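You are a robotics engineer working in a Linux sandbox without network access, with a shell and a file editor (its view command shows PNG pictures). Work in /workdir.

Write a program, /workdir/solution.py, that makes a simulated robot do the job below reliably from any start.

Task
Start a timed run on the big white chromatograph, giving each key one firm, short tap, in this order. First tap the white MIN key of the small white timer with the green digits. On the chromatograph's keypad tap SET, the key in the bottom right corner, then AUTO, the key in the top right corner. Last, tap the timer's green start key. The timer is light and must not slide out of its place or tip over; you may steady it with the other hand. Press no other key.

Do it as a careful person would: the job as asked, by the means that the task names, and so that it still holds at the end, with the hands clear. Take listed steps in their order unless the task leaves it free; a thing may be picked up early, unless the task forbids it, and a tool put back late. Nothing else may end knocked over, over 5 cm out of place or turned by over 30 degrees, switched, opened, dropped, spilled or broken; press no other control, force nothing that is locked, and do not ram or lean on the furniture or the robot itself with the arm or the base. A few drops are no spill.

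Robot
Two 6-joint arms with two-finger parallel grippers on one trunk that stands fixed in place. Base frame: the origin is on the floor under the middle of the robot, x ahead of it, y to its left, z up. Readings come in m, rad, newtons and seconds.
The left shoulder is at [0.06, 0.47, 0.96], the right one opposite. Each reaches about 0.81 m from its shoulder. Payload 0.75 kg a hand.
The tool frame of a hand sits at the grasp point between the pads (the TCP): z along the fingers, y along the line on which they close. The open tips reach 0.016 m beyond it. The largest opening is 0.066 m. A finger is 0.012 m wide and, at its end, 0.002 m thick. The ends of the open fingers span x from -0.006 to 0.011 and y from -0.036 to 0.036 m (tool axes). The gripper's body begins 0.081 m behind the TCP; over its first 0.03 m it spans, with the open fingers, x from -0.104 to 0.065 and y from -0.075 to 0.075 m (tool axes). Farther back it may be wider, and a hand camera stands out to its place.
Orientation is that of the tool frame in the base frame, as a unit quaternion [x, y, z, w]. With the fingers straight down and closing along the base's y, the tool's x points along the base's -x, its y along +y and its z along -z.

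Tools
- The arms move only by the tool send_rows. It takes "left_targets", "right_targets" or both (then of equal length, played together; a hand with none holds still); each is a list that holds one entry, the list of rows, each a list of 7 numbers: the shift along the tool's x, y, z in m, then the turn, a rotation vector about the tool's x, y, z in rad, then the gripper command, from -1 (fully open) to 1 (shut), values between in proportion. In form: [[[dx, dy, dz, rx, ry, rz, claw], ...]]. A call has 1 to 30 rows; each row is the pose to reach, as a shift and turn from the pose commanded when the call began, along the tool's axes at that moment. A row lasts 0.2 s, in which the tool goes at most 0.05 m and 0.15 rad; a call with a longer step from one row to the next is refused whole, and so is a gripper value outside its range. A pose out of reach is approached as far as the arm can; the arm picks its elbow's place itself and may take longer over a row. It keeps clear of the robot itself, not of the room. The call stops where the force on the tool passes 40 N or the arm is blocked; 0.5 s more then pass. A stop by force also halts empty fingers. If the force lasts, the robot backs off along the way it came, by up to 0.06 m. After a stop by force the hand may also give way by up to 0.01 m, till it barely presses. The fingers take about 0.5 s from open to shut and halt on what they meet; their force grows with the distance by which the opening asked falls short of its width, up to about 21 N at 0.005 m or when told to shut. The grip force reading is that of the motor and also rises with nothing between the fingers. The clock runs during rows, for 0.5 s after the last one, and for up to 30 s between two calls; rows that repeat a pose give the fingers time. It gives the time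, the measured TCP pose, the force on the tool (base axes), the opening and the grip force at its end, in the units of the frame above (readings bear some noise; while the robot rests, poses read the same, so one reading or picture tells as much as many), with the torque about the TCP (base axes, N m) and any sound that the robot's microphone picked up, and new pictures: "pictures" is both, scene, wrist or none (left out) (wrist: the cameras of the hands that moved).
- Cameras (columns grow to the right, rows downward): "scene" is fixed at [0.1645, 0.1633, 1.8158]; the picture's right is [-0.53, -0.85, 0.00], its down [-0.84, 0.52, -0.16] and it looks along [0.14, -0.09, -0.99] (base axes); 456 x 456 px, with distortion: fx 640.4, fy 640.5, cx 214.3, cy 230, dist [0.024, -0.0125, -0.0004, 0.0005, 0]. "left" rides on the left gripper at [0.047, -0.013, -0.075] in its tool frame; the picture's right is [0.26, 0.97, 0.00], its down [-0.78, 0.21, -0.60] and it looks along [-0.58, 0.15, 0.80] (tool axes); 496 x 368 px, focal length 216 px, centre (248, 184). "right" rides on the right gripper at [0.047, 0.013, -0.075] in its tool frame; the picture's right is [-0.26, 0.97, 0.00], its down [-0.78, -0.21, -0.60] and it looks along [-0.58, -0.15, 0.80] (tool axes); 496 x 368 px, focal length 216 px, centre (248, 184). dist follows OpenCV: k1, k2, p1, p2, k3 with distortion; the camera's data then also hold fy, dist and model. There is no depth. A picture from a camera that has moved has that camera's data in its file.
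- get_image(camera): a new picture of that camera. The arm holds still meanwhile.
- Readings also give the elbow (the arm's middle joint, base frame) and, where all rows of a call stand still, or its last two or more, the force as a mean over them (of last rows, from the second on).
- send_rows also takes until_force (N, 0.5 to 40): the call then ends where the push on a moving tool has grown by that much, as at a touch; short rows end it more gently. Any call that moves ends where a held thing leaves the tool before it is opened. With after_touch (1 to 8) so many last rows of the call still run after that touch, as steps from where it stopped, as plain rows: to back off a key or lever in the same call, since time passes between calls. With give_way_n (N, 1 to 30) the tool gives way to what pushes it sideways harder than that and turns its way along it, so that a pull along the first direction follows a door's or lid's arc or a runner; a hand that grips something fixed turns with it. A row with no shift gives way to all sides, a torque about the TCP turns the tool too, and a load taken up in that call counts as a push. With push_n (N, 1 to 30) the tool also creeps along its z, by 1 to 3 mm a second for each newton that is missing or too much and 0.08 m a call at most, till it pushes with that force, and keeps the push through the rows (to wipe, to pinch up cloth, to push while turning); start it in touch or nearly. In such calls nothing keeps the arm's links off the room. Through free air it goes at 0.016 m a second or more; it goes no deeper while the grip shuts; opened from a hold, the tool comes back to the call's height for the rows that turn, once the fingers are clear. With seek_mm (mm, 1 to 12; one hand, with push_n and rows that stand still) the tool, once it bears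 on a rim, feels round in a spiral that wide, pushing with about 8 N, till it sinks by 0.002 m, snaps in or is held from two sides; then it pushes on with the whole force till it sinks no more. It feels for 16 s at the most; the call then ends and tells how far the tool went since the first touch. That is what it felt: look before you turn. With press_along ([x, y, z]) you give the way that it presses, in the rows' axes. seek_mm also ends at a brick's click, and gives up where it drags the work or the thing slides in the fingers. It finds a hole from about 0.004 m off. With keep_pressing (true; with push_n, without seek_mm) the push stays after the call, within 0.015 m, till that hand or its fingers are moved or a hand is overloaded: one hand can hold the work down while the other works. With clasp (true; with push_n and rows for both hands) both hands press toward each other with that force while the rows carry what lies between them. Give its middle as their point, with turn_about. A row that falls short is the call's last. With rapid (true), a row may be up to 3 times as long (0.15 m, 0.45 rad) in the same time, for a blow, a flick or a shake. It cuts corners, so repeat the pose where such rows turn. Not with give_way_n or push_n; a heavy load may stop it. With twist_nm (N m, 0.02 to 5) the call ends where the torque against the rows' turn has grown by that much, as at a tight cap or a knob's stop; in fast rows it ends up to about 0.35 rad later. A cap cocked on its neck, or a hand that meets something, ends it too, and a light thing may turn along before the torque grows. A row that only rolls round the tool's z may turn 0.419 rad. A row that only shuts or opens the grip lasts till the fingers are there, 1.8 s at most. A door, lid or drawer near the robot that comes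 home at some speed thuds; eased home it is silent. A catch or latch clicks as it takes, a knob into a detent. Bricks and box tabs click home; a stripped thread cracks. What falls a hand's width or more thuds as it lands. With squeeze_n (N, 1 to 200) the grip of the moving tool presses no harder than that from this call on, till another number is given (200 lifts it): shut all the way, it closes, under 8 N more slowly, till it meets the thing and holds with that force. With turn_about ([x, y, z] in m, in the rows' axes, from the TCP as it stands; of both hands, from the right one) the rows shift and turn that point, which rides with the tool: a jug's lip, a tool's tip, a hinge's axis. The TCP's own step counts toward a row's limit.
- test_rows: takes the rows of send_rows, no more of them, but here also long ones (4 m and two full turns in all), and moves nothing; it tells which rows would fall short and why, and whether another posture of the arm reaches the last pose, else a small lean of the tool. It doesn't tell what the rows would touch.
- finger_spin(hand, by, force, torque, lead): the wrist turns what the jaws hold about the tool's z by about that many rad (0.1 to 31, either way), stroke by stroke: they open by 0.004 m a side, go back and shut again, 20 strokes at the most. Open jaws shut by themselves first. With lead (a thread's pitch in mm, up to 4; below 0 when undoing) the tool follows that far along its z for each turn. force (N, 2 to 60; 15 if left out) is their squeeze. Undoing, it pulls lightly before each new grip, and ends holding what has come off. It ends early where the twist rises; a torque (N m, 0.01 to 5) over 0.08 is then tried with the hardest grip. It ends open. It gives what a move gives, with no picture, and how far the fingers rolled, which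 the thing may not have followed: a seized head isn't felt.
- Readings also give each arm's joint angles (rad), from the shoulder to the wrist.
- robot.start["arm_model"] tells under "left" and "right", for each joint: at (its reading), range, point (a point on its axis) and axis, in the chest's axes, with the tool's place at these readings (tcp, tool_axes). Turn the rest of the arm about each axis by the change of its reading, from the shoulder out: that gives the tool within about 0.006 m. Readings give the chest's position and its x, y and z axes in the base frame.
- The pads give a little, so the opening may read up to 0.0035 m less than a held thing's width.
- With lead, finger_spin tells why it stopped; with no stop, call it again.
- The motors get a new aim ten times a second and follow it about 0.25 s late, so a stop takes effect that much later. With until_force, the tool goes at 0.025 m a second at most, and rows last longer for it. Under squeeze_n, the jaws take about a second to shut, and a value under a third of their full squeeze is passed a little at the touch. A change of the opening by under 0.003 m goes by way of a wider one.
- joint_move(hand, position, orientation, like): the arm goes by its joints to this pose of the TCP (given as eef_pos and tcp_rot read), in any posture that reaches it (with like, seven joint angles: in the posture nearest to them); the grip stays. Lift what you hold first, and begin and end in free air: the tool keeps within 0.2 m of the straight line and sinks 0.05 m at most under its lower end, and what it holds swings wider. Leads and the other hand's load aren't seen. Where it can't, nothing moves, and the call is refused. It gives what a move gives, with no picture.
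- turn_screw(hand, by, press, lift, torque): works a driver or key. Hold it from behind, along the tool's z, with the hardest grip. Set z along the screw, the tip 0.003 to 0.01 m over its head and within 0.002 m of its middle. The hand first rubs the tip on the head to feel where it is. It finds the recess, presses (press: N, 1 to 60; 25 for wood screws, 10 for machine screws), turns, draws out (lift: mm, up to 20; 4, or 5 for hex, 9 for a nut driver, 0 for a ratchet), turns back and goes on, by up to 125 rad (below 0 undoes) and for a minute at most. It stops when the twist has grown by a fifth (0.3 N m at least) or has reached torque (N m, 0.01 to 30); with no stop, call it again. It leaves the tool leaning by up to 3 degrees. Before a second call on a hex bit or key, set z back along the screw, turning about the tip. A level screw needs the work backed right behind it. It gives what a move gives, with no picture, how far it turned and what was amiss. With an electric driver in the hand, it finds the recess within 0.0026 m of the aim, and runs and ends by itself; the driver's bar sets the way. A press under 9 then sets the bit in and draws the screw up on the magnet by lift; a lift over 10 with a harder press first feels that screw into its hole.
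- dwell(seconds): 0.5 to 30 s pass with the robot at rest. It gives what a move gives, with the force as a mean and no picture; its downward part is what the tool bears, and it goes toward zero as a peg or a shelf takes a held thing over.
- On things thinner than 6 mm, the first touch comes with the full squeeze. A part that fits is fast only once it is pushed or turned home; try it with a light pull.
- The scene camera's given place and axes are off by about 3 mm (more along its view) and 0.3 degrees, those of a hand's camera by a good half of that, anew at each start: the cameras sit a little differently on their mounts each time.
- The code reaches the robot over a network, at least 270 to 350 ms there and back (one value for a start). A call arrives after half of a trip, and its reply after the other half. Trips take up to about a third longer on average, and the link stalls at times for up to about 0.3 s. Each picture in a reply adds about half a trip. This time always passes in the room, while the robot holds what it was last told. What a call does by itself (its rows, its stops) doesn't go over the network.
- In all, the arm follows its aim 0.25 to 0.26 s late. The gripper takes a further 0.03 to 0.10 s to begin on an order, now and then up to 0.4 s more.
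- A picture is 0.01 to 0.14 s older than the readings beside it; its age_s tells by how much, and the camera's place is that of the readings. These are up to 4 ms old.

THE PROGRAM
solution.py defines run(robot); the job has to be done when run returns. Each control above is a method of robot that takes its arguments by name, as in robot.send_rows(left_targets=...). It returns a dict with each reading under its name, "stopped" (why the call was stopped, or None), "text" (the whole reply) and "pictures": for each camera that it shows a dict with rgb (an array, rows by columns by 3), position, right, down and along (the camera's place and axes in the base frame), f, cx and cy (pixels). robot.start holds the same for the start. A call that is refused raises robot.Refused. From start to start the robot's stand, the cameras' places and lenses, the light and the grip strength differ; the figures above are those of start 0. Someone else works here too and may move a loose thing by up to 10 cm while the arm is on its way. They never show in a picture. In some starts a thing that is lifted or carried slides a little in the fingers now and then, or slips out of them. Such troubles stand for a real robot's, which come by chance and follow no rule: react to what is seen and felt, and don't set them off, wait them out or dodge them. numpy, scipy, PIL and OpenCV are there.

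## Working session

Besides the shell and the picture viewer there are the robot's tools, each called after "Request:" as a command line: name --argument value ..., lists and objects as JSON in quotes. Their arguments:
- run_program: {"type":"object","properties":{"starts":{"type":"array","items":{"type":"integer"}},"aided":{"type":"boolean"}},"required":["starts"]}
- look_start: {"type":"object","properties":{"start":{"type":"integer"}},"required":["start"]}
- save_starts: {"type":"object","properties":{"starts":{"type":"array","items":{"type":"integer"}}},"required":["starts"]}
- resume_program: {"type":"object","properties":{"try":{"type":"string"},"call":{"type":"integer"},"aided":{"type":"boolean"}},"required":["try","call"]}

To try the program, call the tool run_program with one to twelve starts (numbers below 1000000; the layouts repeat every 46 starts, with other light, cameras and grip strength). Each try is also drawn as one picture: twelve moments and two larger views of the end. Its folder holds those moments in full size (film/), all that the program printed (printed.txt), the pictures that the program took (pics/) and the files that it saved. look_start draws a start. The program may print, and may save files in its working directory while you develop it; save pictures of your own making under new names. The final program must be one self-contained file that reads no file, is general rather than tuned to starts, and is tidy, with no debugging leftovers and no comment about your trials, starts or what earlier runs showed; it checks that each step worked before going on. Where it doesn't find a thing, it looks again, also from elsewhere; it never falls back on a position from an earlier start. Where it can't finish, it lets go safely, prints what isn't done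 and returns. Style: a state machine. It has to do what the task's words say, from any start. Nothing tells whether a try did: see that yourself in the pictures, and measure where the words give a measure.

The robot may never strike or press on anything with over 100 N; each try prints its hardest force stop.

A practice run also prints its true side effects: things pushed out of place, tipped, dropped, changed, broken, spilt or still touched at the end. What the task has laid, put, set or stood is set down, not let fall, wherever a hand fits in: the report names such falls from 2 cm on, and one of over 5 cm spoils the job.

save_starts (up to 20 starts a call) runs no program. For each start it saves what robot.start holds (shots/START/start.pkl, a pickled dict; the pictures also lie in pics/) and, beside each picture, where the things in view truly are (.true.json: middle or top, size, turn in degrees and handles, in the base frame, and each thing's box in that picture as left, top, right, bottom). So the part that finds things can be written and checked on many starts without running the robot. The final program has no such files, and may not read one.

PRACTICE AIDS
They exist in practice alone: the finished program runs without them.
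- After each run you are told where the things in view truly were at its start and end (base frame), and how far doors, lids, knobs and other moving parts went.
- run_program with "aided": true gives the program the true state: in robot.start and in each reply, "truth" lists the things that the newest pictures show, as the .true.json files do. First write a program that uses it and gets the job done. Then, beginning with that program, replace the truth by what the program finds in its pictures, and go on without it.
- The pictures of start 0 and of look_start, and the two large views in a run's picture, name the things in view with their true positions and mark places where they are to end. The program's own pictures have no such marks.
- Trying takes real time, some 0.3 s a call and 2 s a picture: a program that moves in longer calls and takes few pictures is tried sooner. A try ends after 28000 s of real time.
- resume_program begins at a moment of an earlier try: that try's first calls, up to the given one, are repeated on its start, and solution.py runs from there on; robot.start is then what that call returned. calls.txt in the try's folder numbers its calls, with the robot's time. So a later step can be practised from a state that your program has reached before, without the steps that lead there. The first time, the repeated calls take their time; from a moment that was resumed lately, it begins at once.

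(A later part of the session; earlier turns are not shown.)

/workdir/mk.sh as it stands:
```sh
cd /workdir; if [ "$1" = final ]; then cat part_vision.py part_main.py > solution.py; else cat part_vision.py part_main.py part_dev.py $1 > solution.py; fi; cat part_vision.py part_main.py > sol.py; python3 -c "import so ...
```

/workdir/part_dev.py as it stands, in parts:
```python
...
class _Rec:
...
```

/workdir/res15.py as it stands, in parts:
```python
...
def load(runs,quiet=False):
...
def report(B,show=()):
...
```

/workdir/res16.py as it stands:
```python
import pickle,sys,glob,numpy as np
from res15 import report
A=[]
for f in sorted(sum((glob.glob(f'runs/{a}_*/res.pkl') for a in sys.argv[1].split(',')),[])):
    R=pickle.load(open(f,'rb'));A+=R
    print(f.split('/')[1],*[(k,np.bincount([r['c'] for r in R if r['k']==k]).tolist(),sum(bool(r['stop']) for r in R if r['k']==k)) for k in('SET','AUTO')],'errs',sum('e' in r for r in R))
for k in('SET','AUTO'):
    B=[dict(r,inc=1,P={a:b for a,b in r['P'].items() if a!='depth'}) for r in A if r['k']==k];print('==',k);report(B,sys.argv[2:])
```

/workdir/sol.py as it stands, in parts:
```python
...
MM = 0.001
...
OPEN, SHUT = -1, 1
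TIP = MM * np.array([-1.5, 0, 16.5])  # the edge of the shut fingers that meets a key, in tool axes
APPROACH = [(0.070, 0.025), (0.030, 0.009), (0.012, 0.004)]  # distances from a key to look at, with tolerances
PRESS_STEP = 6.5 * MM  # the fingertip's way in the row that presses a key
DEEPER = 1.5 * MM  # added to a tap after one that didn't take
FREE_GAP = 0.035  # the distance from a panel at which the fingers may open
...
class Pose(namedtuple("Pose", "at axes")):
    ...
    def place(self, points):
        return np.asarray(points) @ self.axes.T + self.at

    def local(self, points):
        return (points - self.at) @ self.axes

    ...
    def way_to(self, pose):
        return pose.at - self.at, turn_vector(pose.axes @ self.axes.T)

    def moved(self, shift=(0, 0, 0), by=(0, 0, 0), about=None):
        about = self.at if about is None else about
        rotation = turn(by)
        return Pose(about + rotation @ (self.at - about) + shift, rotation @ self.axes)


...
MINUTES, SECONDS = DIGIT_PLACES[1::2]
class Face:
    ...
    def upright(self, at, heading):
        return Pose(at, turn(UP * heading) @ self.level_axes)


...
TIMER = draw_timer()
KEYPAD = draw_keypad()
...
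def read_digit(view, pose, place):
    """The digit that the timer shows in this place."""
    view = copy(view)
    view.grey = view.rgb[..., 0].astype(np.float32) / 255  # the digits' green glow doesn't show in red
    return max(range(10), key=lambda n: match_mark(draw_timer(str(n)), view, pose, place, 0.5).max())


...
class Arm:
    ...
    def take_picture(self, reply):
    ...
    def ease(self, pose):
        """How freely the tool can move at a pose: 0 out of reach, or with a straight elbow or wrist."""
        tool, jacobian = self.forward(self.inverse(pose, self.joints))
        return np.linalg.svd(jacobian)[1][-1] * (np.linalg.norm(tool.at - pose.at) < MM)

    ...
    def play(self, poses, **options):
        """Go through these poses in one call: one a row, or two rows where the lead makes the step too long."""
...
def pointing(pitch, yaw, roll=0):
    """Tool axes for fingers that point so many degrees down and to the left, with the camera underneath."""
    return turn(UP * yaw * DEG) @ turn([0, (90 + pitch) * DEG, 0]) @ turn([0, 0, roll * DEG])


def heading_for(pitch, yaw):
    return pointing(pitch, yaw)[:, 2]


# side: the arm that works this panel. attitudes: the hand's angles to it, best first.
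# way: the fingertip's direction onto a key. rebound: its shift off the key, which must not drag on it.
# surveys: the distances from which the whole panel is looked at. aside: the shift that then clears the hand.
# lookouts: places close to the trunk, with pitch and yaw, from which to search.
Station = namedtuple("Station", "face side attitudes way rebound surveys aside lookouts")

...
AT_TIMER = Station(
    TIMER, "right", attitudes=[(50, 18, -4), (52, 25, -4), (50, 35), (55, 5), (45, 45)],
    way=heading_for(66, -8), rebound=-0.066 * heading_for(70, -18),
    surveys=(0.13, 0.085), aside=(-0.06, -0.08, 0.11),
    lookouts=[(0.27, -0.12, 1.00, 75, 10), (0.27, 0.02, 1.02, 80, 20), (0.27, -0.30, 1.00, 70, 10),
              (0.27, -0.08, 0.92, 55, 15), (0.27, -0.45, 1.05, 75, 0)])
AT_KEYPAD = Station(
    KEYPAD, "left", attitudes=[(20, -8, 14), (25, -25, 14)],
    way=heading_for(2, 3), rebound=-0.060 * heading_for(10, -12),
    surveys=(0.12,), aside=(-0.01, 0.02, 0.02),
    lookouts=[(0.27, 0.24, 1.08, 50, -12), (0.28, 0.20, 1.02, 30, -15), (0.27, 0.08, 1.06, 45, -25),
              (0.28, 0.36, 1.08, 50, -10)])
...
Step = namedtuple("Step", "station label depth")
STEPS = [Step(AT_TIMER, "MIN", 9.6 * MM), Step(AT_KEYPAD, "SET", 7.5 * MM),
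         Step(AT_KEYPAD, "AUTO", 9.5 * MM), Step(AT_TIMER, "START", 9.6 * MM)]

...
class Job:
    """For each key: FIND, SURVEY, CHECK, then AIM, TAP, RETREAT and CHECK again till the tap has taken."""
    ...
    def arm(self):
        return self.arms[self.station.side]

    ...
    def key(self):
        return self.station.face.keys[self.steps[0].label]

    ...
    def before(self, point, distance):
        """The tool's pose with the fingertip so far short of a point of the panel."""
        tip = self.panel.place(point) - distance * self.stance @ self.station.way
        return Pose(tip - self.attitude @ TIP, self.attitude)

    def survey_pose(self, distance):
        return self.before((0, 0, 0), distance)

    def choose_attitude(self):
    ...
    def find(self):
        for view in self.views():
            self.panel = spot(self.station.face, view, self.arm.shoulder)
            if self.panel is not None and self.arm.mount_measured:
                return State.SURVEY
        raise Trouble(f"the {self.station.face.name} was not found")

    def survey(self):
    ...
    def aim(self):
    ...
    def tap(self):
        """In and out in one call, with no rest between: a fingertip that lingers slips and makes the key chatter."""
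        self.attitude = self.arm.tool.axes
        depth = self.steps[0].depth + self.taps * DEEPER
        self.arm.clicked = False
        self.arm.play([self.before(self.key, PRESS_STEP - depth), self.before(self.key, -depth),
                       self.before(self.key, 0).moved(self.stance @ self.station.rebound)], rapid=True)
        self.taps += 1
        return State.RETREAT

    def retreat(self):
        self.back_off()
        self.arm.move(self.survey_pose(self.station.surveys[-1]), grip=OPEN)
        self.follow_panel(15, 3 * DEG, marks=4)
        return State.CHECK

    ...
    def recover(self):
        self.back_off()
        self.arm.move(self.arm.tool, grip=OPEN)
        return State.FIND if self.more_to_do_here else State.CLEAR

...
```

Request:
run_program --starts '[101,102,103,104,105,106]' --aided true

```text
start 101: the program ran to its end; ended at 1013 s after 565 calls; force stops 1, the hardest at 40 N; side effects: none; picture: runs/044_start101/film.png
truly, at the start (base frame, m): timer min key middle [0.501, 0.0, 0.738], slid to -0.0 (shut 0.0, open 0.002); set key on the white chromatograph middle [0.432, 0.188, 0.837], slid to -0.0 (shut 0.0, open 0.002); auto key on the white chromatograph middle [0.432, 0.188, 1.017], slid to -0.0 (shut 0.0, open 0.002); timer start key middle [0.501, -0.03, 0.738], slid to -0.0 (shut 0.0, open 0.002); start key on the white chromatograph middle [0.432, 0.28, 1.017], slid to -0.0 (shut 0.0, open 0.002); stop key on the white chromatograph middle [0.432, 0.234, 1.017], slid to -0.0 (shut 0.0, open 0.002); wash vial middle [0.505, 0.2, 1.223], turned -91.0 degrees; heat key on the white chromatograph middle [0.432, 0.28, 0.981], slid to -0.0 (shut 0.0, open 0.002); cool key on the white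 chromatograph middle [0.432, 0.234, 0.981], slid to -0.0 (shut 0.0, open 0.002); sampler carousel middle [0.54, 0.235, 1.214], turned to 0.0 degrees (shut 0.0, open 360.0); disc tray middle [0.502, -0.573, 1.04], slid to 0.0 (shut 0.0, open 0.145); ignite key on the white chromatograph middle [0.432, 0.188, 0.981], slid to -0.0 (shut 0.0, open 0.002); seven key on the white chromatograph middle [0.432, 0.28, 0.945], slid to -0.0 (shut 0.0, open 0.002); eight key on the white chromatograph middle [0.432, 0.234, 0.945], slid to -0.0 (shut 0.0, open 0.002); nine key on the white chromatograph middle [0.432, 0.188, 0.945], slid to -0.0 (shut 0.0, open 0.002); wash vial middle [0.575, 0.2, 1.223], turned -104.0 degrees
truly, at the end (base frame, m): timer min key middle [0.501, 0.0, 0.738], slid to -0.0 (shut 0.0, open 0.002); set key on the white chromatograph middle [0.432, 0.188, 0.837], slid to -0.0 (shut 0.0, open 0.002); auto key on the white chromatograph middle [0.432, 0.188, 1.017], slid to -0.0 (shut 0.0, open 0.002); timer start key middle [0.501, -0.03, 0.738], slid to -0.0 (shut 0.0, open 0.002); cool key on the white chromatograph middle [0.432, 0.234, 0.981], slid to -0.0 (shut 0.0, open 0.002); stop key on the white chromatograph middle [0.432, 0.234, 1.017], slid to -0.0 (shut 0.0, open 0.002); eight key on the white chromatograph middle [0.432, 0.234, 0.945], slid to -0.0 (shut 0.0, open 0.002); ignite key on the white chromatograph middle [0.432, 0.188, 0.981], slid to -0.0 (shut 0.0, open 0.002); heat key on the white chromatograph middle [0.432, 0.28, 0.981], slid to -0.0 (shut 0.0, open 0.002); nine key on the white chromatograph middle [0.432, 0.188, 0.945], slid to -0.0 (shut 0.0, open 0.002); start key on the white chromatograph middle [0.432, 0.28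, 1.017], slid to -0.0 (shut 0.0, open 0.002); seven key on the white chromatograph middle [0.432, 0.28, 0.945], slid to -0.0 (shut 0.0, open 0.002); five key on the white chromatograph middle [0.432, 0.234, 0.909], slid to -0.0 (shut 0.0, open 0.002); six key on the white chromatograph middle [0.432, 0.188, 0.909], slid to -0.0 (shut 0.0, open 0.002); four key on the white chromatograph middle [0.432, 0.28, 0.909], slid to -0.0 (shut 0.0, open 0.002); two key on the white chromatograph middle [0.432, 0.234, 0.873], slid to -0.0 (shut 0.0, open 0.002)
truly, parts that move: timer min key slides from 0 (shut) to 2 (open) mm: -0 at the start, -0 to -0 on the way, -0 at the end; set key on the white chromatograph slides from 0 (shut) to 2 (open) mm: -0 at the start, -0 to -0 on the way, -0 at the end; auto key on the white chromatograph slides from 0 (shut) to 2 (open) mm: -0 at the start, -0 to 0.9 on the way, -0 at the end; timer start key slides from 0 (shut) to 2 (open) mm: -0 at the start, -0 to -0 on the way, -0 at the end; start key on the white chromatograph slides from 0 (shut) to 2 (open) mm: -0 at the start, -0 to -0 on the way, -0 at the end; stop key on the white chromatograph slides from 0 (shut) to 2 (open) mm: -0 at the start, -0 to -0 on the way, -0 at the end; heat key on the white chromatograph slides from 0 (shut) to 2 (open) mm: -0 at the start, -0 to -0 on the way, -0 at the end; cool key on the white chromatograph slides from 0 (shut) to 2 (open) mm: -0 at the start, -0 to -0 on the way, -0 at the end

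start 102: the program ran to its end; ended at 1033 s after 566 calls; force stops 2, the hardest at 40 N; side effects: none; picture: runs/044_start102/film.png
truly, at the start (base frame, m): timer min key middle [0.551, -0.05, 0.738], slid to -0.0 (shut 0.0, open 0.002); set key on the white chromatograph middle [0.482, 0.138, 0.837], slid to -0.0 (shut 0.0, open 0.002); auto key on the white chromatograph middle [0.482, 0.138, 1.017], slid to -0.0 (shut 0.0, open 0.002); timer start key middle [0.551, -0.08, 0.738], slid to -0.0 (shut 0.0, open 0.002); stop key on the white chromatograph middle [0.482, 0.184, 1.017], slid to -0.0 (shut 0.0, open 0.002); start key on the white chromatograph middle [0.482, 0.23, 1.017], slid to -0.0 (shut 0.0, open 0.002); cool key on the white chromatograph middle [0.482, 0.184, 0.981], slid to -0.0 (shut 0.0, open 0.002); ignite key on the white chromatograph middle [0.482, 0.138, 0.981], slid to -0.0 (shut 0.0, open 0.002); heat key on the white chromatograph middle [0.482, 0.23, 0.981], slid to -0.0 (shut 0.0, open 0.002); eight key on the white chromatograph middle [0.482, 0.184, 0.945], slid to -0.0 (shut 0.0, open 0.002); nine key on the white chromatograph middle [0.482, 0.138, 0.945], slid to -0.0 (shut 0.0, open 0.002); seven key on the white chromatograph middle [0.482, 0.23, 0.945], slid to -0.0 (shut 0.0, open 0.002); wash vial middle [0.555, 0.15, 1.223], turned -91.0 degrees; five key on the white chromatograph middle [0.482, 0.184, 0.909], slid to -0.0 (shut 0.0, open 0.002); six key on the white chromatograph middle [0.482, 0.138, 0.909], slid to -0.0 (shut 0.0, open 0.002); four key on the white chromatograph middle [0.482, 0.23, 0.909], slid to -0.0 (shut 0.0, open 0.002)
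truly, at the end (base frame, m): timer min key middle [0.551, -0.05, 0.738], slid to -0.0 (shut 0.0, open 0.002); set key on the white chromatograph middle [0.482, 0.138, 0.837], slid to -0.0 (shut 0.0, open 0.002); auto key on the white chromatograph middle [0.482, 0.138, 1.017], slid to -0.0 (shut 0.0, open 0.002); timer start key middle [0.551, -0.08, 0.738], slid to -0.0 (shut 0.0, open 0.002); cool key on the white chromatograph middle [0.482, 0.184, 0.981], slid to -0.0 (shut 0.0, open 0.002); stop key on the white chromatograph middle [0.482, 0.184, 1.017], slid to -0.0 (shut 0.0, open 0.002); eight key on the white chromatograph middle [0.482, 0.184, 0.945], slid to -0.0 (shut 0.0, open 0.002); ignite key on the white chromatograph middle [0.482, 0.138, 0.981], slid to -0.0 (shut 0.0, open 0.002); heat key on the white chromatograph middle [0.482, 0.23, 0.981], slid to -0.0 (shut 0.0, open 0.002); nine key on the white chromatograph middle [0.482, 0.138, 0.945], slid to -0.0 (shut 0.0, open 0.002); start key on the white chromatograph middle [0.482, 0.23, 1.017], slid to -0.0 (shut 0.0, open 0.002); seven key on the white chromatograph middle [0.482, 0.23, 0.945], slid to -0.0 (shut 0.0, open 0.002); five key on the white chromatograph middle [0.482, 0.184, 0.909], slid to -0.0 (shut 0.0, open 0.002); six key on the white chromatograph middle [0.482, 0.138, 0.909], slid to -0.0 (shut 0.0, open 0.002); four key on the white chromatograph middle [0.482, 0.23, 0.909], slid to -0.0 (shut 0.0, open 0.002); two key on the white chromatograph middle [0.482, 0.184, 0.873], slid to -0.0 (shut 0.0, open 0.002)
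truly, parts that move: timer min key slides from 0 (shut) to 2 (open) mm: -0 at the start, -0 to -0 on the way, -0 at the end; set key on the white chromatograph slides from 0 (shut) to 2 (open) mm: -0 at the start, -0 to 1.1 on the way, -0 at the end; auto key on the white chromatograph slides from 0 (shut) to 2 (open) mm: -0 at the start, -0 to 2 on the way, -0 at the end; timer start key slides from 0 (shut) to 2 (open) mm: -0 at the start, -0 to -0 on the way, -0 at the end; stop key on the white chromatograph slides from 0 (shut) to 2 (open) mm: -0 at the start, -0 to -0 on the way, -0 at the end; start key on the white chromatograph slides from 0 (shut) to 2 (open) mm: -0 at the start, -0 to -0 on the way, -0 at the end; cool key on the white chromatograph slides from 0 (shut) to 2 (open) mm: -0 at the start, -0 to -0 on the way, -0 at the end; ignite key on the white chromatograph slides from 0 (shut) to 2 (open) mm: -0 at the start, -0 to -0 on the way, -0 at the end

start 103: the program ran to its end; ended at 1007 s after 566 calls; force stops 1, the hardest at 40 N; side effects: none; picture: runs/044_start103/film.png
truly, at the start (base frame, m): timer min key middle [0.501, -0.05, 0.738], slid to -0.0 (shut 0.0, open 0.002); set key on the white chromatograph middle [0.432, 0.138, 0.837], slid to -0.0 (shut 0.0, open 0.002); auto key on the white chromatograph middle [0.432, 0.138, 1.017], slid to -0.0 (shut 0.0, open 0.002); timer start key middle [0.501, -0.08, 0.738], slid to -0.0 (shut 0.0, open 0.002); stop key on the white chromatograph middle [0.432, 0.184, 1.017], slid to -0.0 (shut 0.0, open 0.002); start key on the white chromatograph middle [0.432, 0.23, 1.017], slid to -0.0 (shut 0.0, open 0.002); cool key on the white chromatograph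 middle [0.432, 0.184, 0.981], slid to -0.0 (shut 0.0, open 0.002); ignite key on the white chromatograph middle [0.432, 0.138, 0.981], slid to -0.0 (shut 0.0, open 0.002); heat key on the white chromatograph middle [0.432, 0.23, 0.981], slid to -0.0 (shut 0.0, open 0.002); eight key on the white chromatograph middle [0.432, 0.184, 0.945], slid to -0.0 (shut 0.0, open 0.002); nine key on the white chromatograph middle [0.432, 0.138, 0.945], slid to -0.0 (shut 0.0, open 0.002); wash vial middle [0.505, 0.15, 1.223], turned -91.0 degrees; seven key on the white chromatograph middle [0.432, 0.23, 0.945], slid to -0.0 (shut 0.0, open 0.002); five key on the white chromatograph middle [0.432, 0.184, 0.909], slid to -0.0 (shut 0.0, open 0.002); six key on the white chromatograph middle [0.432, 0.138, 0.909], slid to -0.0 (shut 0.0, open 0.002); sampler carousel middle [0.54, 0.185, 1.214], turned to 0.0 degrees (shut 0.0, open 360.0)
truly, at the end (base frame, m): timer min key middle [0.501, -0.05, 0.738], slid to -0.0 (shut 0.0, open 0.002); auto key on the white chromatograph middle [0.432, 0.138, 1.017], slid to -0.0 (shut 0.0, open 0.002); timer start key middle [0.501, -0.08, 0.738], slid to -0.0 (shut 0.0, open 0.002); cool key on the white chromatograph middle [0.432, 0.184, 0.981], slid to -0.0 (shut 0.0, open 0.002); eight key on the white chromatograph middle [0.432, 0.184, 0.945], slid to -0.0 (shut 0.0, open 0.002); ignite key on the white chromatograph middle [0.432, 0.138, 0.981], slid to -0.0 (shut 0.0, open 0.002); stop key on the white chromatograph middle [0.432, 0.184, 1.017], slid to -0.0 (shut 0.0, open 0.002); nine key on the white chromatograph middle [0.432, 0.138, 0.945], slid to -0.0 (shut 0.0, open 0.002); heat key on the white chromatograph middle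 [0.432, 0.23, 0.981], slid to -0.0 (shut 0.0, open 0.002); seven key on the white chromatograph middle [0.432, 0.23, 0.945], slid to -0.0 (shut 0.0, open 0.002); start key on the white chromatograph middle [0.432, 0.23, 1.017], slid to -0.0 (shut 0.0, open 0.002); five key on the white chromatograph middle [0.432, 0.184, 0.909], slid to -0.0 (shut 0.0, open 0.002); six key on the white chromatograph middle [0.432, 0.138, 0.909], slid to -0.0 (shut 0.0, open 0.002); four key on the white chromatograph middle [0.432, 0.23, 0.909], slid to -0.0 (shut 0.0, open 0.002); two key on the white chromatograph middle [0.432, 0.184, 0.873], slid to -0.0 (shut 0.0, open 0.002); three key on the white chromatograph middle [0.432, 0.138, 0.873], slid to -0.0 (shut 0.0, open 0.002)
truly, parts that move: timer min key slides from 0 (shut) to 2 (open) mm: -0 at the start, -0 to -0 on the way, -0 at the end; set key on the white chromatograph slides from 0 (shut) to 2 (open) mm: -0 at the start, -0 to -0 on the way, -0 at the end; auto key on the white chromatograph slides from 0 (shut) to 2 (open) mm: -0 at the start, -0 to 2 on the way, -0 at the end; timer start key slides from 0 (shut) to 2 (open) mm: -0 at the start, -0 to -0 on the way, -0 at the end; stop key on the white chromatograph slides from 0 (shut) to 2 (open) mm: -0 at the start, -0 to -0 on the way, -0 at the end; start key on the white chromatograph slides from 0 (shut) to 2 (open) mm: -0 at the start, -0 to -0 on the way, -0 at the end; cool key on the white chromatograph slides from 0 (shut) to 2 (open) mm: -0 at the start, -0 to -0 on the way, -0 at the end; ignite key on the white chromatograph slides from 0 (shut) to 2 (open) mm: -0 at the start, -0 to -0 on the way, -0 at the end

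start 104: the program ran to its end; ended at 1051 s after 564 calls; force stops 0; side effects: none; picture: runs/044_start104/film.png
truly, at the start (base frame, m): timer min key middle [0.501, 0.0, 0.738], slid to -0.0 (shut 0.0, open 0.002); set key on the white chromatograph middle [0.432, 0.188, 0.837], slid to -0.0 (shut 0.0, open 0.002); auto key on the white chromatograph middle [0.432, 0.188, 1.017], slid to -0.0 (shut 0.0, open 0.002); timer start key middle [0.501, -0.03, 0.738], slid to -0.0 (shut 0.0, open 0.002); stop key on the white chromatograph middle [0.432, 0.234, 1.017], slid to -0.0 (shut 0.0, open 0.002); start key on the white chromatograph middle [0.432, 0.28, 1.017], slid to -0.0 (shut 0.0, open 0.002); cool key on the white chromatograph middle [0.432, 0.234, 0.981], slid to -0.0 (shut 0.0, open 0.002); ignite key on the white chromatograph middle [0.432, 0.188, 0.981], slid to -0.0 (shut 0.0, open 0.002); heat key on the white chromatograph middle [0.432, 0.28, 0.981], slid to -0.0 (shut 0.0, open 0.002); eight key on the white chromatograph middle [0.432, 0.234, 0.945], slid to -0.0 (shut 0.0, open 0.002); nine key on the white chromatograph middle [0.432, 0.188, 0.945], slid to -0.0 (shut 0.0, open 0.002); seven key on the white chromatograph middle [0.432, 0.28, 0.945], slid to -0.0 (shut 0.0, open 0.002); wash vial middle [0.505, 0.2, 1.223], turned -91.0 degrees; disc tray middle [0.502, -0.573, 1.04], slid to 0.0 (shut 0.0, open 0.145); five key on the white chromatograph middle [0.432, 0.234, 0.909], slid to -0.0 (shut 0.0, open 0.002); six key on the white chromatograph middle [0.432, 0.188, 0.909], slid to -0.0 (shut 0.0, open 0.002)
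truly, at the end (base frame, m): timer min key middle [0.501, 0.0, 0.738], slid to -0.0 (shut 0.0, open 0.002); set key on the white chromatograph middle [0.432, 0.188, 0.837], slid to -0.0 (shut 0.0, open 0.002); auto key on the white chromatograph middle [0.432, 0.188, 1.017], slid to -0.0 (shut 0.0, open 0.002); timer start key middle [0.501, -0.03, 0.738], slid to -0.0 (shut 0.0, open 0.002); stop key on the white chromatograph middle [0.432, 0.234, 1.017], slid to -0.0 (shut 0.0, open 0.002); cool key on the white chromatograph middle [0.432, 0.234, 0.981], slid to -0.0 (shut 0.0, open 0.002); ignite key on the white chromatograph middle [0.432, 0.188, 0.981], slid to -0.0 (shut 0.0, open 0.002); start key on the white chromatograph middle [0.432, 0.28, 1.017], slid to -0.0 (shut 0.0, open 0.002); heat key on the white chromatograph middle [0.432, 0.28, 0.981], slid to -0.0 (shut 0.0, open 0.002); eight key on the white chromatograph middle [0.432, 0.234, 0.945], slid to -0.0 (shut 0.0, open 0.002); nine key on the white chromatograph middle [0.432, 0.188, 0.945], slid to -0.0 (shut 0.0, open 0.002); seven key on the white chromatograph middle [0.432, 0.28, 0.945], slid to -0.0 (shut 0.0, open 0.002); five key on the white chromatograph middle [0.432, 0.234, 0.909], slid to -0.0 (shut 0.0, open 0.002); six key on the white chromatograph middle [0.432, 0.188, 0.909], slid to -0.0 (shut 0.0, open 0.002); four key on the white chromatograph middle [0.432, 0.28, 0.909], slid to -0.0 (shut 0.0, open 0.002); two key on the white chromatograph middle [0.432, 0.234, 0.873], slid to -0.0 (shut 0.0, open 0.002)
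truly, parts that move: timer min key slides from 0 (shut) to 2 (open) mm: -0 at the start, -0 to -0 on the way, -0 at the end; set key on the white chromatograph slides from 0 (shut) to 2 (open) mm: -0 at the start, -0 to -0 on the way, -0 at the end; auto key on the white chromatograph slides from 0 (shut) to 2 (open) mm: -0 at the start, -0 to -0 on the way, -0 at the end; timer start key slides from 0 (shut) to 2 (open) mm: -0 at the start, -0 to -0 on the way, -0 at the end; stop key on the white chromatograph slides from 0 (shut) to 2 (open) mm: -0 at the start, -0 to -0 on the way, -0 at the end; start key on the white chromatograph slides from 0 (shut) to 2 (open) mm: -0 at the start, -0 to -0 on the way, -0 at the end; cool key on the white chromatograph slides from 0 (shut) to 2 (open) mm: -0 at the start, -0 to -0 on the way, -0 at the end; ignite key on the white chromatograph slides from 0 (shut) to 2 (open) mm: -0 at the start, -0 to -0 on the way, -0 at the end

start 105: the program ran to its end; ended at 990 s after 568 calls; force stops 3, the hardest at 40 N; side effects: none; picture: runs/044_start105/film.png
truly, at the start (base frame, m): timer min key middle [0.551, -0.05, 0.738], slid to -0.0 (shut 0.0, open 0.002); set key on the white chromatograph middle [0.482, 0.138, 0.837], slid to -0.0 (shut 0.0, open 0.002); auto key on the white chromatograph middle [0.482, 0.138, 1.017], slid to -0.0 (shut 0.0, open 0.002); timer start key middle [0.551, -0.08, 0.738], slid to -0.0 (shut 0.0, open 0.002); stop key on the white chromatograph middle [0.482, 0.184, 1.017], slid to -0.0 (shut 0.0, open 0.002); start key on the white chromatograph middle [0.482, 0.23, 1.017], slid to -0.0 (shut 0.0, open 0.002); cool key on the white chromatograph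 middle [0.482, 0.184, 0.981], slid to -0.0 (shut 0.0, open 0.002); heat key on the white chromatograph middle [0.482, 0.23, 0.981], slid to -0.0 (shut 0.0, open 0.002); ignite key on the white chromatograph middle [0.482, 0.138, 0.981], slid to -0.0 (shut 0.0, open 0.002); eight key on the white chromatograph middle [0.482, 0.184, 0.945], slid to -0.0 (shut 0.0, open 0.002); seven key on the white chromatograph middle [0.482, 0.23, 0.945], slid to -0.0 (shut 0.0, open 0.002); nine key on the white chromatograph middle [0.482, 0.138, 0.945], slid to -0.0 (shut 0.0, open 0.002); wash vial middle [0.555, 0.15, 1.223], turned -91.0 degrees; five key on the white chromatograph middle [0.482, 0.184, 0.909], slid to -0.0 (shut 0.0, open 0.002); four key on the white chromatograph middle [0.482, 0.23, 0.909], slid to -0.0 (shut 0.0, open 0.002); six key on the white chromatograph middle [0.482, 0.138, 0.909], slid to -0.0 (shut 0.0, open 0.002)
truly, at the end (base frame, m): timer min key middle [0.551, -0.05, 0.738], slid to -0.0 (shut 0.0, open 0.002); set key on the white chromatograph middle [0.482, 0.138, 0.837], slid to -0.0 (shut 0.0, open 0.002); auto key on the white chromatograph middle [0.482, 0.138, 1.017], slid to -0.0 (shut 0.0, open 0.002); timer start key middle [0.551, -0.08, 0.738], slid to -0.0 (shut 0.0, open 0.002); stop key on the white chromatograph middle [0.482, 0.184, 1.017], slid to -0.0 (shut 0.0, open 0.002); cool key on the white chromatograph middle [0.482, 0.184, 0.981], slid to -0.0 (shut 0.0, open 0.002); start key on the white chromatograph middle [0.482, 0.23, 1.017], slid to -0.0 (shut 0.0, open 0.002); heat key on the white chromatograph middle [0.482, 0.23, 0.981], slid to -0.0 (shut 0.0, open 0.002); ignite key on the white chromatograph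 middle [0.482, 0.138, 0.981], slid to -0.0 (shut 0.0, open 0.002); eight key on the white chromatograph middle [0.482, 0.184, 0.945], slid to -0.0 (shut 0.0, open 0.002); seven key on the white chromatograph middle [0.482, 0.23, 0.945], slid to -0.0 (shut 0.0, open 0.002); nine key on the white chromatograph middle [0.482, 0.138, 0.945], slid to -0.0 (shut 0.0, open 0.002); five key on the white chromatograph middle [0.482, 0.184, 0.909], slid to -0.0 (shut 0.0, open 0.002); four key on the white chromatograph middle [0.482, 0.23, 0.909], slid to -0.0 (shut 0.0, open 0.002); six key on the white chromatograph middle [0.482, 0.138, 0.909], slid to -0.0 (shut 0.0, open 0.002); two key on the white chromatograph middle [0.482, 0.184, 0.873], slid to -0.0 (shut 0.0, open 0.002)
truly, parts that move: timer min key slides from 0 (shut) to 2 (open) mm: -0 at the start, -0 to -0 on the way, -0 at the end; set key on the white chromatograph slides from 0 (shut) to 2 (open) mm: -0 at the start, -0 to 0.9 on the way, -0 at the end; auto key on the white chromatograph slides from 0 (shut) to 2 (open) mm: -0 at the start, -0 to 2 on the way, -0 at the end; timer start key slides from 0 (shut) to 2 (open) mm: -0 at the start, -0 to -0 on the way, -0 at the end; stop key on the white chromatograph slides from 0 (shut) to 2 (open) mm: -0 at the start, -0 to -0 on the way, -0 at the end; start key on the white chromatograph slides from 0 (shut) to 2 (open) mm: -0 at the start, -0 to -0 on the way, -0 at the end; cool key on the white chromatograph slides from 0 (shut) to 2 (open) mm: -0 at the start, -0 to -0 on the way, -0 at the end; heat key on the white chromatograph slides from 0 (shut) to 2 (open) mm: -0 at the start, -0 to -0 on the way, -0 at the end

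start 106: the program ran to its end; ended at 1034 s after 567 calls; force stops 2, the hardest at 40 N; side effects: none; picture: runs/044_start106/film.png
truly, at the start (base frame, m): timer min key middle [0.501, -0.05, 0.738], slid to -0.0 (shut 0.0, open 0.002); set key on the white chromatograph middle [0.432, 0.138, 0.837], slid to -0.0 (shut 0.0, open 0.002); auto key on the white chromatograph middle [0.432, 0.138, 1.017], slid to -0.0 (shut 0.0, open 0.002); timer start key middle [0.501, -0.08, 0.738], slid to -0.0 (shut 0.0, open 0.002); stop key on the white chromatograph middle [0.432, 0.184, 1.017], slid to -0.0 (shut 0.0, open 0.002); start key on the white chromatograph middle [0.432, 0.23, 1.017], slid to -0.0 (shut 0.0, open 0.002); cool key on the white chromatograph middle [0.432, 0.184, 0.981], slid to -0.0 (shut 0.0, open 0.002); heat key on the white chromatograph middle [0.432, 0.23, 0.981], slid to -0.0 (shut 0.0, open 0.002); ignite key on the white chromatograph middle [0.432, 0.138, 0.981], slid to -0.0 (shut 0.0, open 0.002); eight key on the white chromatograph middle [0.432, 0.184, 0.945], slid to -0.0 (shut 0.0, open 0.002); seven key on the white chromatograph middle [0.432, 0.23, 0.945], slid to -0.0 (shut 0.0, open 0.002); nine key on the white chromatograph middle [0.432, 0.138, 0.945], slid to -0.0 (shut 0.0, open 0.002); five key on the white chromatograph middle [0.432, 0.184, 0.909], slid to -0.0 (shut 0.0, open 0.002); four key on the white chromatograph middle [0.432, 0.23, 0.909], slid to -0.0 (shut 0.0, open 0.002); six key on the white chromatograph middle [0.432, 0.138, 0.909], slid to -0.0 (shut 0.0, open 0.002); sampler carousel middle [0.54, 0.185, 1.214], turned to 0.0 degrees (shut 0.0, open 360.0)
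truly, at the end (base frame, m): timer min key middle [0.501, -0.05, 0.738], slid to -0.0 (shut 0.0, open 0.002); set key on the white chromatograph middle [0.432, 0.138, 0.837], slid to -0.0 (shut 0.0, open 0.002); auto key on the white chromatograph middle [0.432, 0.138, 1.017], slid to -0.0 (shut 0.0, open 0.002); timer start key middle [0.501, -0.08, 0.738], slid to -0.0 (shut 0.0, open 0.002); cool key on the white chromatograph middle [0.432, 0.184, 0.981], slid to -0.0 (shut 0.0, open 0.002); stop key on the white chromatograph middle [0.432, 0.184, 1.017], slid to -0.0 (shut 0.0, open 0.002); heat key on the white chromatograph middle [0.432, 0.23, 0.981], slid to -0.0 (shut 0.0, open 0.002); eight key on the white chromatograph middle [0.432, 0.184, 0.945], slid to -0.0 (shut 0.0, open 0.002); ignite key on the white chromatograph middle [0.432, 0.138, 0.981], slid to -0.0 (shut 0.0, open 0.002); start key on the white chromatograph middle [0.432, 0.23, 1.017], slid to -0.0 (shut 0.0, open 0.002); seven key on the white chromatograph middle [0.432, 0.23, 0.945], slid to -0.0 (shut 0.0, open 0.002); nine key on the white chromatograph middle [0.432, 0.138, 0.945], slid to -0.0 (shut 0.0, open 0.002); five key on the white chromatograph middle [0.432, 0.184, 0.909], slid to -0.0 (shut 0.0, open 0.002); four key on the white chromatograph middle [0.432, 0.23, 0.909], slid to -0.0 (shut 0.0, open 0.002); six key on the white chromatograph middle [0.432, 0.138, 0.909], slid to -0.0 (shut 0.0, open 0.002); two key on the white chromatograph middle [0.432, 0.184, 0.873], slid to -0.0 (shut 0.0, open 0.002)
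truly, parts that move: timer min key slides from 0 (shut) to 2 (open) mm: -0 at the start, -0 to -0 on the way, -0 at the end; set key on the white chromatograph slides from 0 (shut) to 2 (open) mm: -0 at the start, -0 to 0.7 on the way, -0 at the end; auto key on the white chromatograph slides from 0 (shut) to 2 (open) mm: -0 at the start, -0 to 1.2 on the way, -0 at the end; timer start key slides from 0 (shut) to 2 (open) mm: -0 at the start, -0 to -0 on the way, -0 at the end; stop key on the white chromatograph slides from 0 (shut) to 2 (open) mm: -0 at the start, -0 to -0 on the way, -0 at the end; start key on the white chromatograph slides from 0 (shut) to 2 (open) mm: -0 at the start, -0 to -0 on the way, -0 at the end; cool key on the white chromatograph slides from 0 (shut) to 2 (open) mm: -0 at the start, -0 to -0 on the way, -0 at the end; heat key on the white chromatograph slides from 0 (shut) to 2 (open) mm: -0 at the start, -0 to -0 on the way, -0 at the end
```

```bash
cd /workdir; sh mk.sh final; python3 res16.py 044 step dd way wy ow | grep -v '^miss\|^2count' | sed 's/ m0 d0//g'
```

```text
044_start101 ('SET', [17, 49, 4], 0) ('AUTO', [11, 57, 2], 1) errs 0
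044_start102 ('SET', [17, 49, 4], 1) ('AUTO', [5, 62, 2, 1], 1) errs 0
044_start103 ('SET', [34, 34, 1], 0) ('AUTO', [9, 59, 1, 0, 1], 1) errs 1
044_start104 ('SET', [40, 25, 5], 0) ('AUTO', [24, 44, 2], 0) errs 0
044_start105 ('SET', [23, 43, 4], 1) ('AUTO', [10, 58, 1, 1], 2) errs 0
044_start106 ('SET', [27, 42, 1], 1) ('AUTO', [5, 64, 0, 1], 1) errs 0
== SET
noclick 158/419 0:-0.82 pitch:-0.12 yaw:-0.15 roll:-0.05 way:-0.11 wy:-0.00 step:+0.67 dd:-1.65 ow:+0.26 oy:+0.05 ol:+0.21 se 0.13
2click 19/419 0:-4.84 pitch:+0.45 yaw:+0.37 roll:-0.30 way:-0.54 wy:+1.25 step:+1.41 dd:+0.96 ow:-0.22 oy:-0.16 ol:+0.11 se 0.30
stop 3/419 [[21.5, -8.9, 16.2, 5.3, 4.1, 16.5, 0.1, 6.2, -7.5, 56.3], [21.3, -6.5, 13.2, 1.0, 6.0, 15.6, 0.1, 17.6, -16.1, 51.2], [21.2, -9.7, 12.0, 6.8, 4.0, 15.1, -1.4, 8.9, -10.9, 55.4]]
  way -1.1: z36 c4 s0 | 0.7: z32 c5 s1 | 2.7: z31 c4 s0 | 4.8: z32 c3 s1 | 6.9: z27 c3 s1
  wy -0.2: z30 c1 s0 | 1.3: z36 c1 s0 | 2.8: z35 c1 s0 | 4.5: z30 c7 s2 | 6.2: z27 c9 s1
  step 7.3: z15 c0 s0 | 10.0: z30 c1 s0 | 12.7: z37 c2 s0 | 15.4: z36 c8 s3 | 18.3: z40 c8 s0
  dd -2.3: z63 c1 s0 | -1.7: z52 c2 s1 | -1.1: z27 c0 s0 | -0.4: z13 c6 s0 | 0.1: z3 c10 s2
  ow 5.2: z35 c3 s1 | 7.7: z25 c4 s1 | 10.5: z28 c6 s0 | 13.4: z37 c2 s0 | 16.4: z33 c4 s1
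[((0, 1, 0), 158), ((1, 1, 0), 242), ((2, 1, 0), 16), ((2, 1, 1), 3)]
== AUTO
noclick 64/420 0:-2.93 pitch:-0.16 yaw:+0.17 roll:-0.10 way:+0.13 wy:+0.26 step:+1.09 dd:-1.90 ow:-0.07 oy:+0.21 ol:+0.20 se 0.18
2click 12/420 0:-5.99 pitch:-0.65 yaw:-1.00 roll:-0.21 way:+0.87 wy:+0.95 step:+1.53 dd:+1.08 ow:+0.49 oy:-0.38 ol:+0.35 se 0.40
stop 6/420 0:-8.37 pitch:-1.77 yaw:-0.35 roll:-0.02 way:+1.07 wy:+0.08 step:+1.26 dd:+2.54 ow:+0.10 oy:+0.16 ol:+0.77 se 0.60
  way -0.8: z13 c1 s0 | 1.3: z12 c2 s2 | 3.3: z14 c0 s0 | 5.3: z14 c5 s3 | 7.1: z11 c4 s1
  wy -0.1: z10 c1 s1 | 1.6: z12 c1 s1 | 3.1: z12 c3 s2 | 4.6: z15 c4 s2 | 6.2: z15 c3 s0
  step 7.7: z3 c0 s0 | 10.6: z10 c1 s0 | 13.3: z13 c2 s2 | 15.9: z17 c1 s1 | 18.5: z21 c8 s3
  dd -2.3: z38 c0 s0 | -1.7: z17 c1 s0 | -1.1: z7 c3 s0 | -0.5: z1 c4 s1 | 0.1: z1 c4 s5
  ow 5.8: z17 c2 s1 | 8.8: z17 c2 s2 | 11.4: z11 c1 s0 | 13.9: z7 c4 s2 | 16.6: z12 c3 s1
[((0, 1, 0), 64), ((1, 1, 0), 343), ((1, 1, 1), 1), ((2, 1, 0), 7), ((2, 1, 1), 1), ((3, 1, 1), 3), ((4, 1, 1), 1)]
```

```bash
cd /workdir; python3 - <<'EOF'
import pickle,glob,numpy as np
A=sum((pickle.load(open(f,'rb')) for f in glob.glob('runs/044_*/res.pkl')),[])
for k in('SET','AUTO'):
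    B=[r for r in A if r['k']==k and r['P']['step']<11]
    for lo in np.arange(-2.6,.4,.5):
        b=[r for r in B if lo<=r['P']['dd']<lo+.5];print(k,'%.1f'%(lo+.25),np.bincount([r['c'] for r in b],minlength=3))
import collections
print(collections.Counter(r.get('heard') for r in A))
EOF
```

```text
SET -2.4 [14  6  0]
SET -1.9 [13 13  0]
SET -1.4 [ 8 25  0]
SET -0.9 [ 3 22  0]
SET -0.4 [ 3 32  0]
SET 0.1 [ 0 21  1]
AUTO -2.4 [ 8 24  0]
AUTO -1.9 [ 2 22  0]
AUTO -1.4 [ 0 24  0]
AUTO -0.9 [ 0 19  0]
AUTO -0.4 [ 0 21  0]
AUTO 0.1 [ 0 19  0]
Counter({'click': 586, None: 223, 'click, click': 27, 'click, click, click': 3, 'click, click, click, click': 1})
```

```bash
cd /workdir; cp part_main.py part_main_v37.py; python3 - <<'EOF'
import re
p=open('part_main.py').read();v=open('part_vision.py').read()
def sub(s,a,b):
    assert s.count(a)==1,a
    return s.replace(a,b)
v=sub(v,"PRESS_STEP = 6.5 * MM  # the fingertip's way in the row that presses a key\n","")
p=sub(p,"""# way: the fingertip's direction onto a key. rebound: its shift off the key, which must not drag on it.
""","""# way: the fingertip's direction onto a key. stroke: how far it is sent in the one row that presses.
# rebound: its shift off the key, which must not drag on it.
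""")
p=sub(p,'"face side attitudes way rebound surveys aside lookouts"','"face side attitudes way stroke rebound surveys aside lookouts"')
p=sub(p,"way=heading_for(66, -8), rebound=-0.066 * heading_for(70, -18),","way=heading_for(59, -11), stroke=15 * MM, rebound=-0.062 * heading_for(63, -21),")
p=sub(p,"way=heading_for(2, 3), rebound=","way=heading_for(2, 2), stroke=6.5 * MM, rebound=")
p=sub(p,"""STEPS = [Step(AT_TIMER, "MIN", 9.6 * MM), Step(AT_KEYPAD, "SET", 7.5 * MM),
         Step(AT_KEYPAD, "AUTO", 9.5 * MM), Step(AT_TIMER, "START", 9.6 * MM)]""","""STEPS = [Step(AT_TIMER, "MIN", 11.3 * MM), Step(AT_KEYPAD, "SET", 7.7 * MM),
         Step(AT_KEYPAD, "AUTO", 9.0 * MM), Step(AT_TIMER, "START", 11.3 * MM)]""")
p=sub(p,"PRESS_STEP - depth","self.station.stroke - depth")
open('part_main.py','w').write(p);open('part_vision.py','w').write(v)
EOF
sh mk.sh final; awk 'length>120' solution.py; ls shots | wc -l; python3 - <<'EOF'
import pickle,glob,json,numpy as np,types
from sol import *
seen={}
for d in sorted(glob.glob('shots/*'))[:60]:
    s=pickle.load(open(d+'/start.pkl','rb'))
    T={}
    for f in glob.glob(d+'/**/*.true.json',recursive=True):
        J=json.load(open(f));J=J if isinstance(J,list) else J.get('things',[])
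        for t in J: T[t['name']]=np.array(t.get('centre',t.get('middle',[0,0,0])))
    if 'timer start key' not in T or 'set key on the white chromatograph' not in T: continue
    k=tuple(T['timer start key'].round(2))
    if k in seen: continue
    seen[k]=1
    j=Job(types.SimpleNamespace(start=s))
    for st in STEPS:
        j.steps=[st];j.station=st.station
        j.panel=TIMER.upright(T['timer start key'],0) if st.station is AT_TIMER else KEYPAD.upright(T['set key on the white chromatograph']+[0,.046,.144],0)
        out=[]
        for a in st.station.attitudes:
            j.attitude=pointing(*a);out.append('%.3f/%.3f'%(j.arm.ease(j.before(j.key,0)),j.arm.ease(j.survey_pose(st.station.surveys[0]))))
        print(k,st.label,*out)
EOF
```

```text
143
(np.float64(0.5), np.float64(-0.03), np.float64(0.74)) MIN 0.087/0.118 0.085/0.114 0.061/0.089 0.087/0.122 0.008/0.035
(np.float64(0.5), np.float64(-0.03), np.float64(0.74)) SET 0.156/0.133 0.142/0.076
(np.float64(0.5), np.float64(-0.03), np.float64(0.74)) AUTO 0.130/0.133 0.057/0.076
(np.float64(0.5), np.float64(-0.03), np.float64(0.74)) START 0.083/0.118 0.075/0.114 0.043/0.089 0.101/0.122 0.015/0.035
(np.float64(0.55), np.float64(-0.08), np.float64(0.74)) MIN 0.079/0.107 0.079/0.105 0.060/0.080 0.091/0.125 0.015/0.032
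(np.float64(0.55), np.float64(-0.08), np.float64(0.74)) SET 0.153/0.148 0.139/0.083
(np.float64(0.55), np.float64(-0.08), np.float64(0.74)) AUTO 0.130/0.148 0.060/0.083
(np.float64(0.55), np.float64(-0.08), np.float64(0.74)) START 0.069/0.107 0.066/0.105 0.041/0.080 0.100/0.125 0.020/0.032
(np.float64(0.5), np.float64(-0.08), np.float64(0.74)) MIN 0.077/0.108 0.066/0.099 0.031/0.064 0.105/0.135 0.028/0.010
(np.float64(0.5), np.float64(-0.08), np.float64(0.74)) SET 0.160/0.159 0.140/0.098
(np.float64(0.5), np.float64(-0.08), np.float64(0.74)) AUTO 0.145/0.159 0.076/0.098
(np.float64(0.5), np.float64(-0.08), np.float64(0.74)) START 0.067/0.108 0.052/0.099 0.018/0.064 0.106/0.135 0.044/0.010
```

```bash
cd /workdir; cat > x17.py <<'EOF'

def run(robot):
    r=_Rec(robot);res=[]
    rng=np.random.default_rng(int(abs(robot.start['pictures']['scene']['position'][0])*1e6)+17);U=rng.uniform
    j=Job(r);FULL=list(APPROACH);a=j.arm
    def once(label,P,first):
        j.station=AT_TIMER._replace(attitudes=[(P['pitch'],P['yaw'],P['roll'])],way=heading_for(P['way'],P['wy']),stroke=P['step']*MM)
        j.steps=[Step(j.station,label,P['depth']*MM)];j.taps=0
        j.choose_attitude()
        if not first:
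            b=a.tool;g=j.before(j.key,.06);sh,by=b.way_to(g);n=int(max(np.linalg.norm(by)/.08,np.linalg.norm(sh)/.02))+1;a.grip=SHUT
            a.play([b.moved(sh*k/n,by*k/n) for k in range(1,n+1)]+[g]*3)
        APPROACH[:]=FULL if first else FULL[1:]
        j.aim();tip=(j.panel.local(a.tool.place(TIP))-j.key)/MM;ease=a.ease(j.before(j.key,0));q=a.joints.copy()
        j.tap();o=r.log[-1][2]
        x=dict(k=label,P=P,c=(o.get('heard') or '').count('click'),heard=o.get('heard'),stop=o['stopped'],tip=tip,ease=ease,q=q);res.append(x)
        j.retreat();s0=read_digit(a.view,j.panel,SECONDS);x.update(d=read_digit(a.view,j.panel,MINUTES))
        if label=='START':
            a.play([a.tool]*5,pictures='wrist');a.take_picture(r.log[-1][2]);x.update(s=(s0,read_digit(a.view,j.panel,SECONDS)))
        del r.log[:-1];_pk.dump(res,open('res.pkl','wb'))
    bad=0;first=True
    for n in range(92):
        step=U(13,16);dd=U(-2.1,-.5)
        P=dict(pitch=U(47,54),yaw=U(4,20),roll=U(-7,-1),way=U(56,61),wy=U(-14,-8),dd=dd,depth=9.2+.42*(step-6.5)+dd,step=step)
        try:
            if first: j.station=AT_TIMER;j.steps=[STEPS[0]];j.find();j.survey()
            once('MIN' if n<14 else 'START',P,first);first=False
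        except Exception as e:
            bad+=1;first=True;res.append(dict(k='err',e=_tb.format_exc()[-300:],P=P))
            if bad>10: break
            try: j.recover()
            except Exception: pass
    _pk.dump(res,open('res.pkl','wb'))
EOF
cat > res17.py <<'EOF'
import pickle,sys,glob,numpy as np
from res15 import report
A=[]
for f in sorted(sum((glob.glob(f'runs/{a}_*/res.pkl') for a in sys.argv[1].split(',')),[])):
    R=pickle.load(open(f,'rb'));was=False;S=[r for r in R if 's' in r]
    for i,r in enumerate(S):
        runs=r['s'][0]!=r['s'][1];r['inc']=1 if runs!=was else (2 if r['c'] else 0);was=runs
        r['P']=dict({a:b for a,b in r['P'].items() if a!='depth'},ease=r['ease']*1000,n=i)
    A+=S
    print(f.split('/')[1],'MIN',''.join(str(r.get('d')) for r in R if r['k']=='MIN'),'clicks',np.bincount([r['c'] for r in S]),'counts',np.bincount([r['inc'] for r in S]),'stops',sum(bool(r['stop']) for r in S),'errs',sum('e' in r for r in R))
report(A,sys.argv[2:])
EOF
sh mk.sh x17.py
```

```text
(no output)
```

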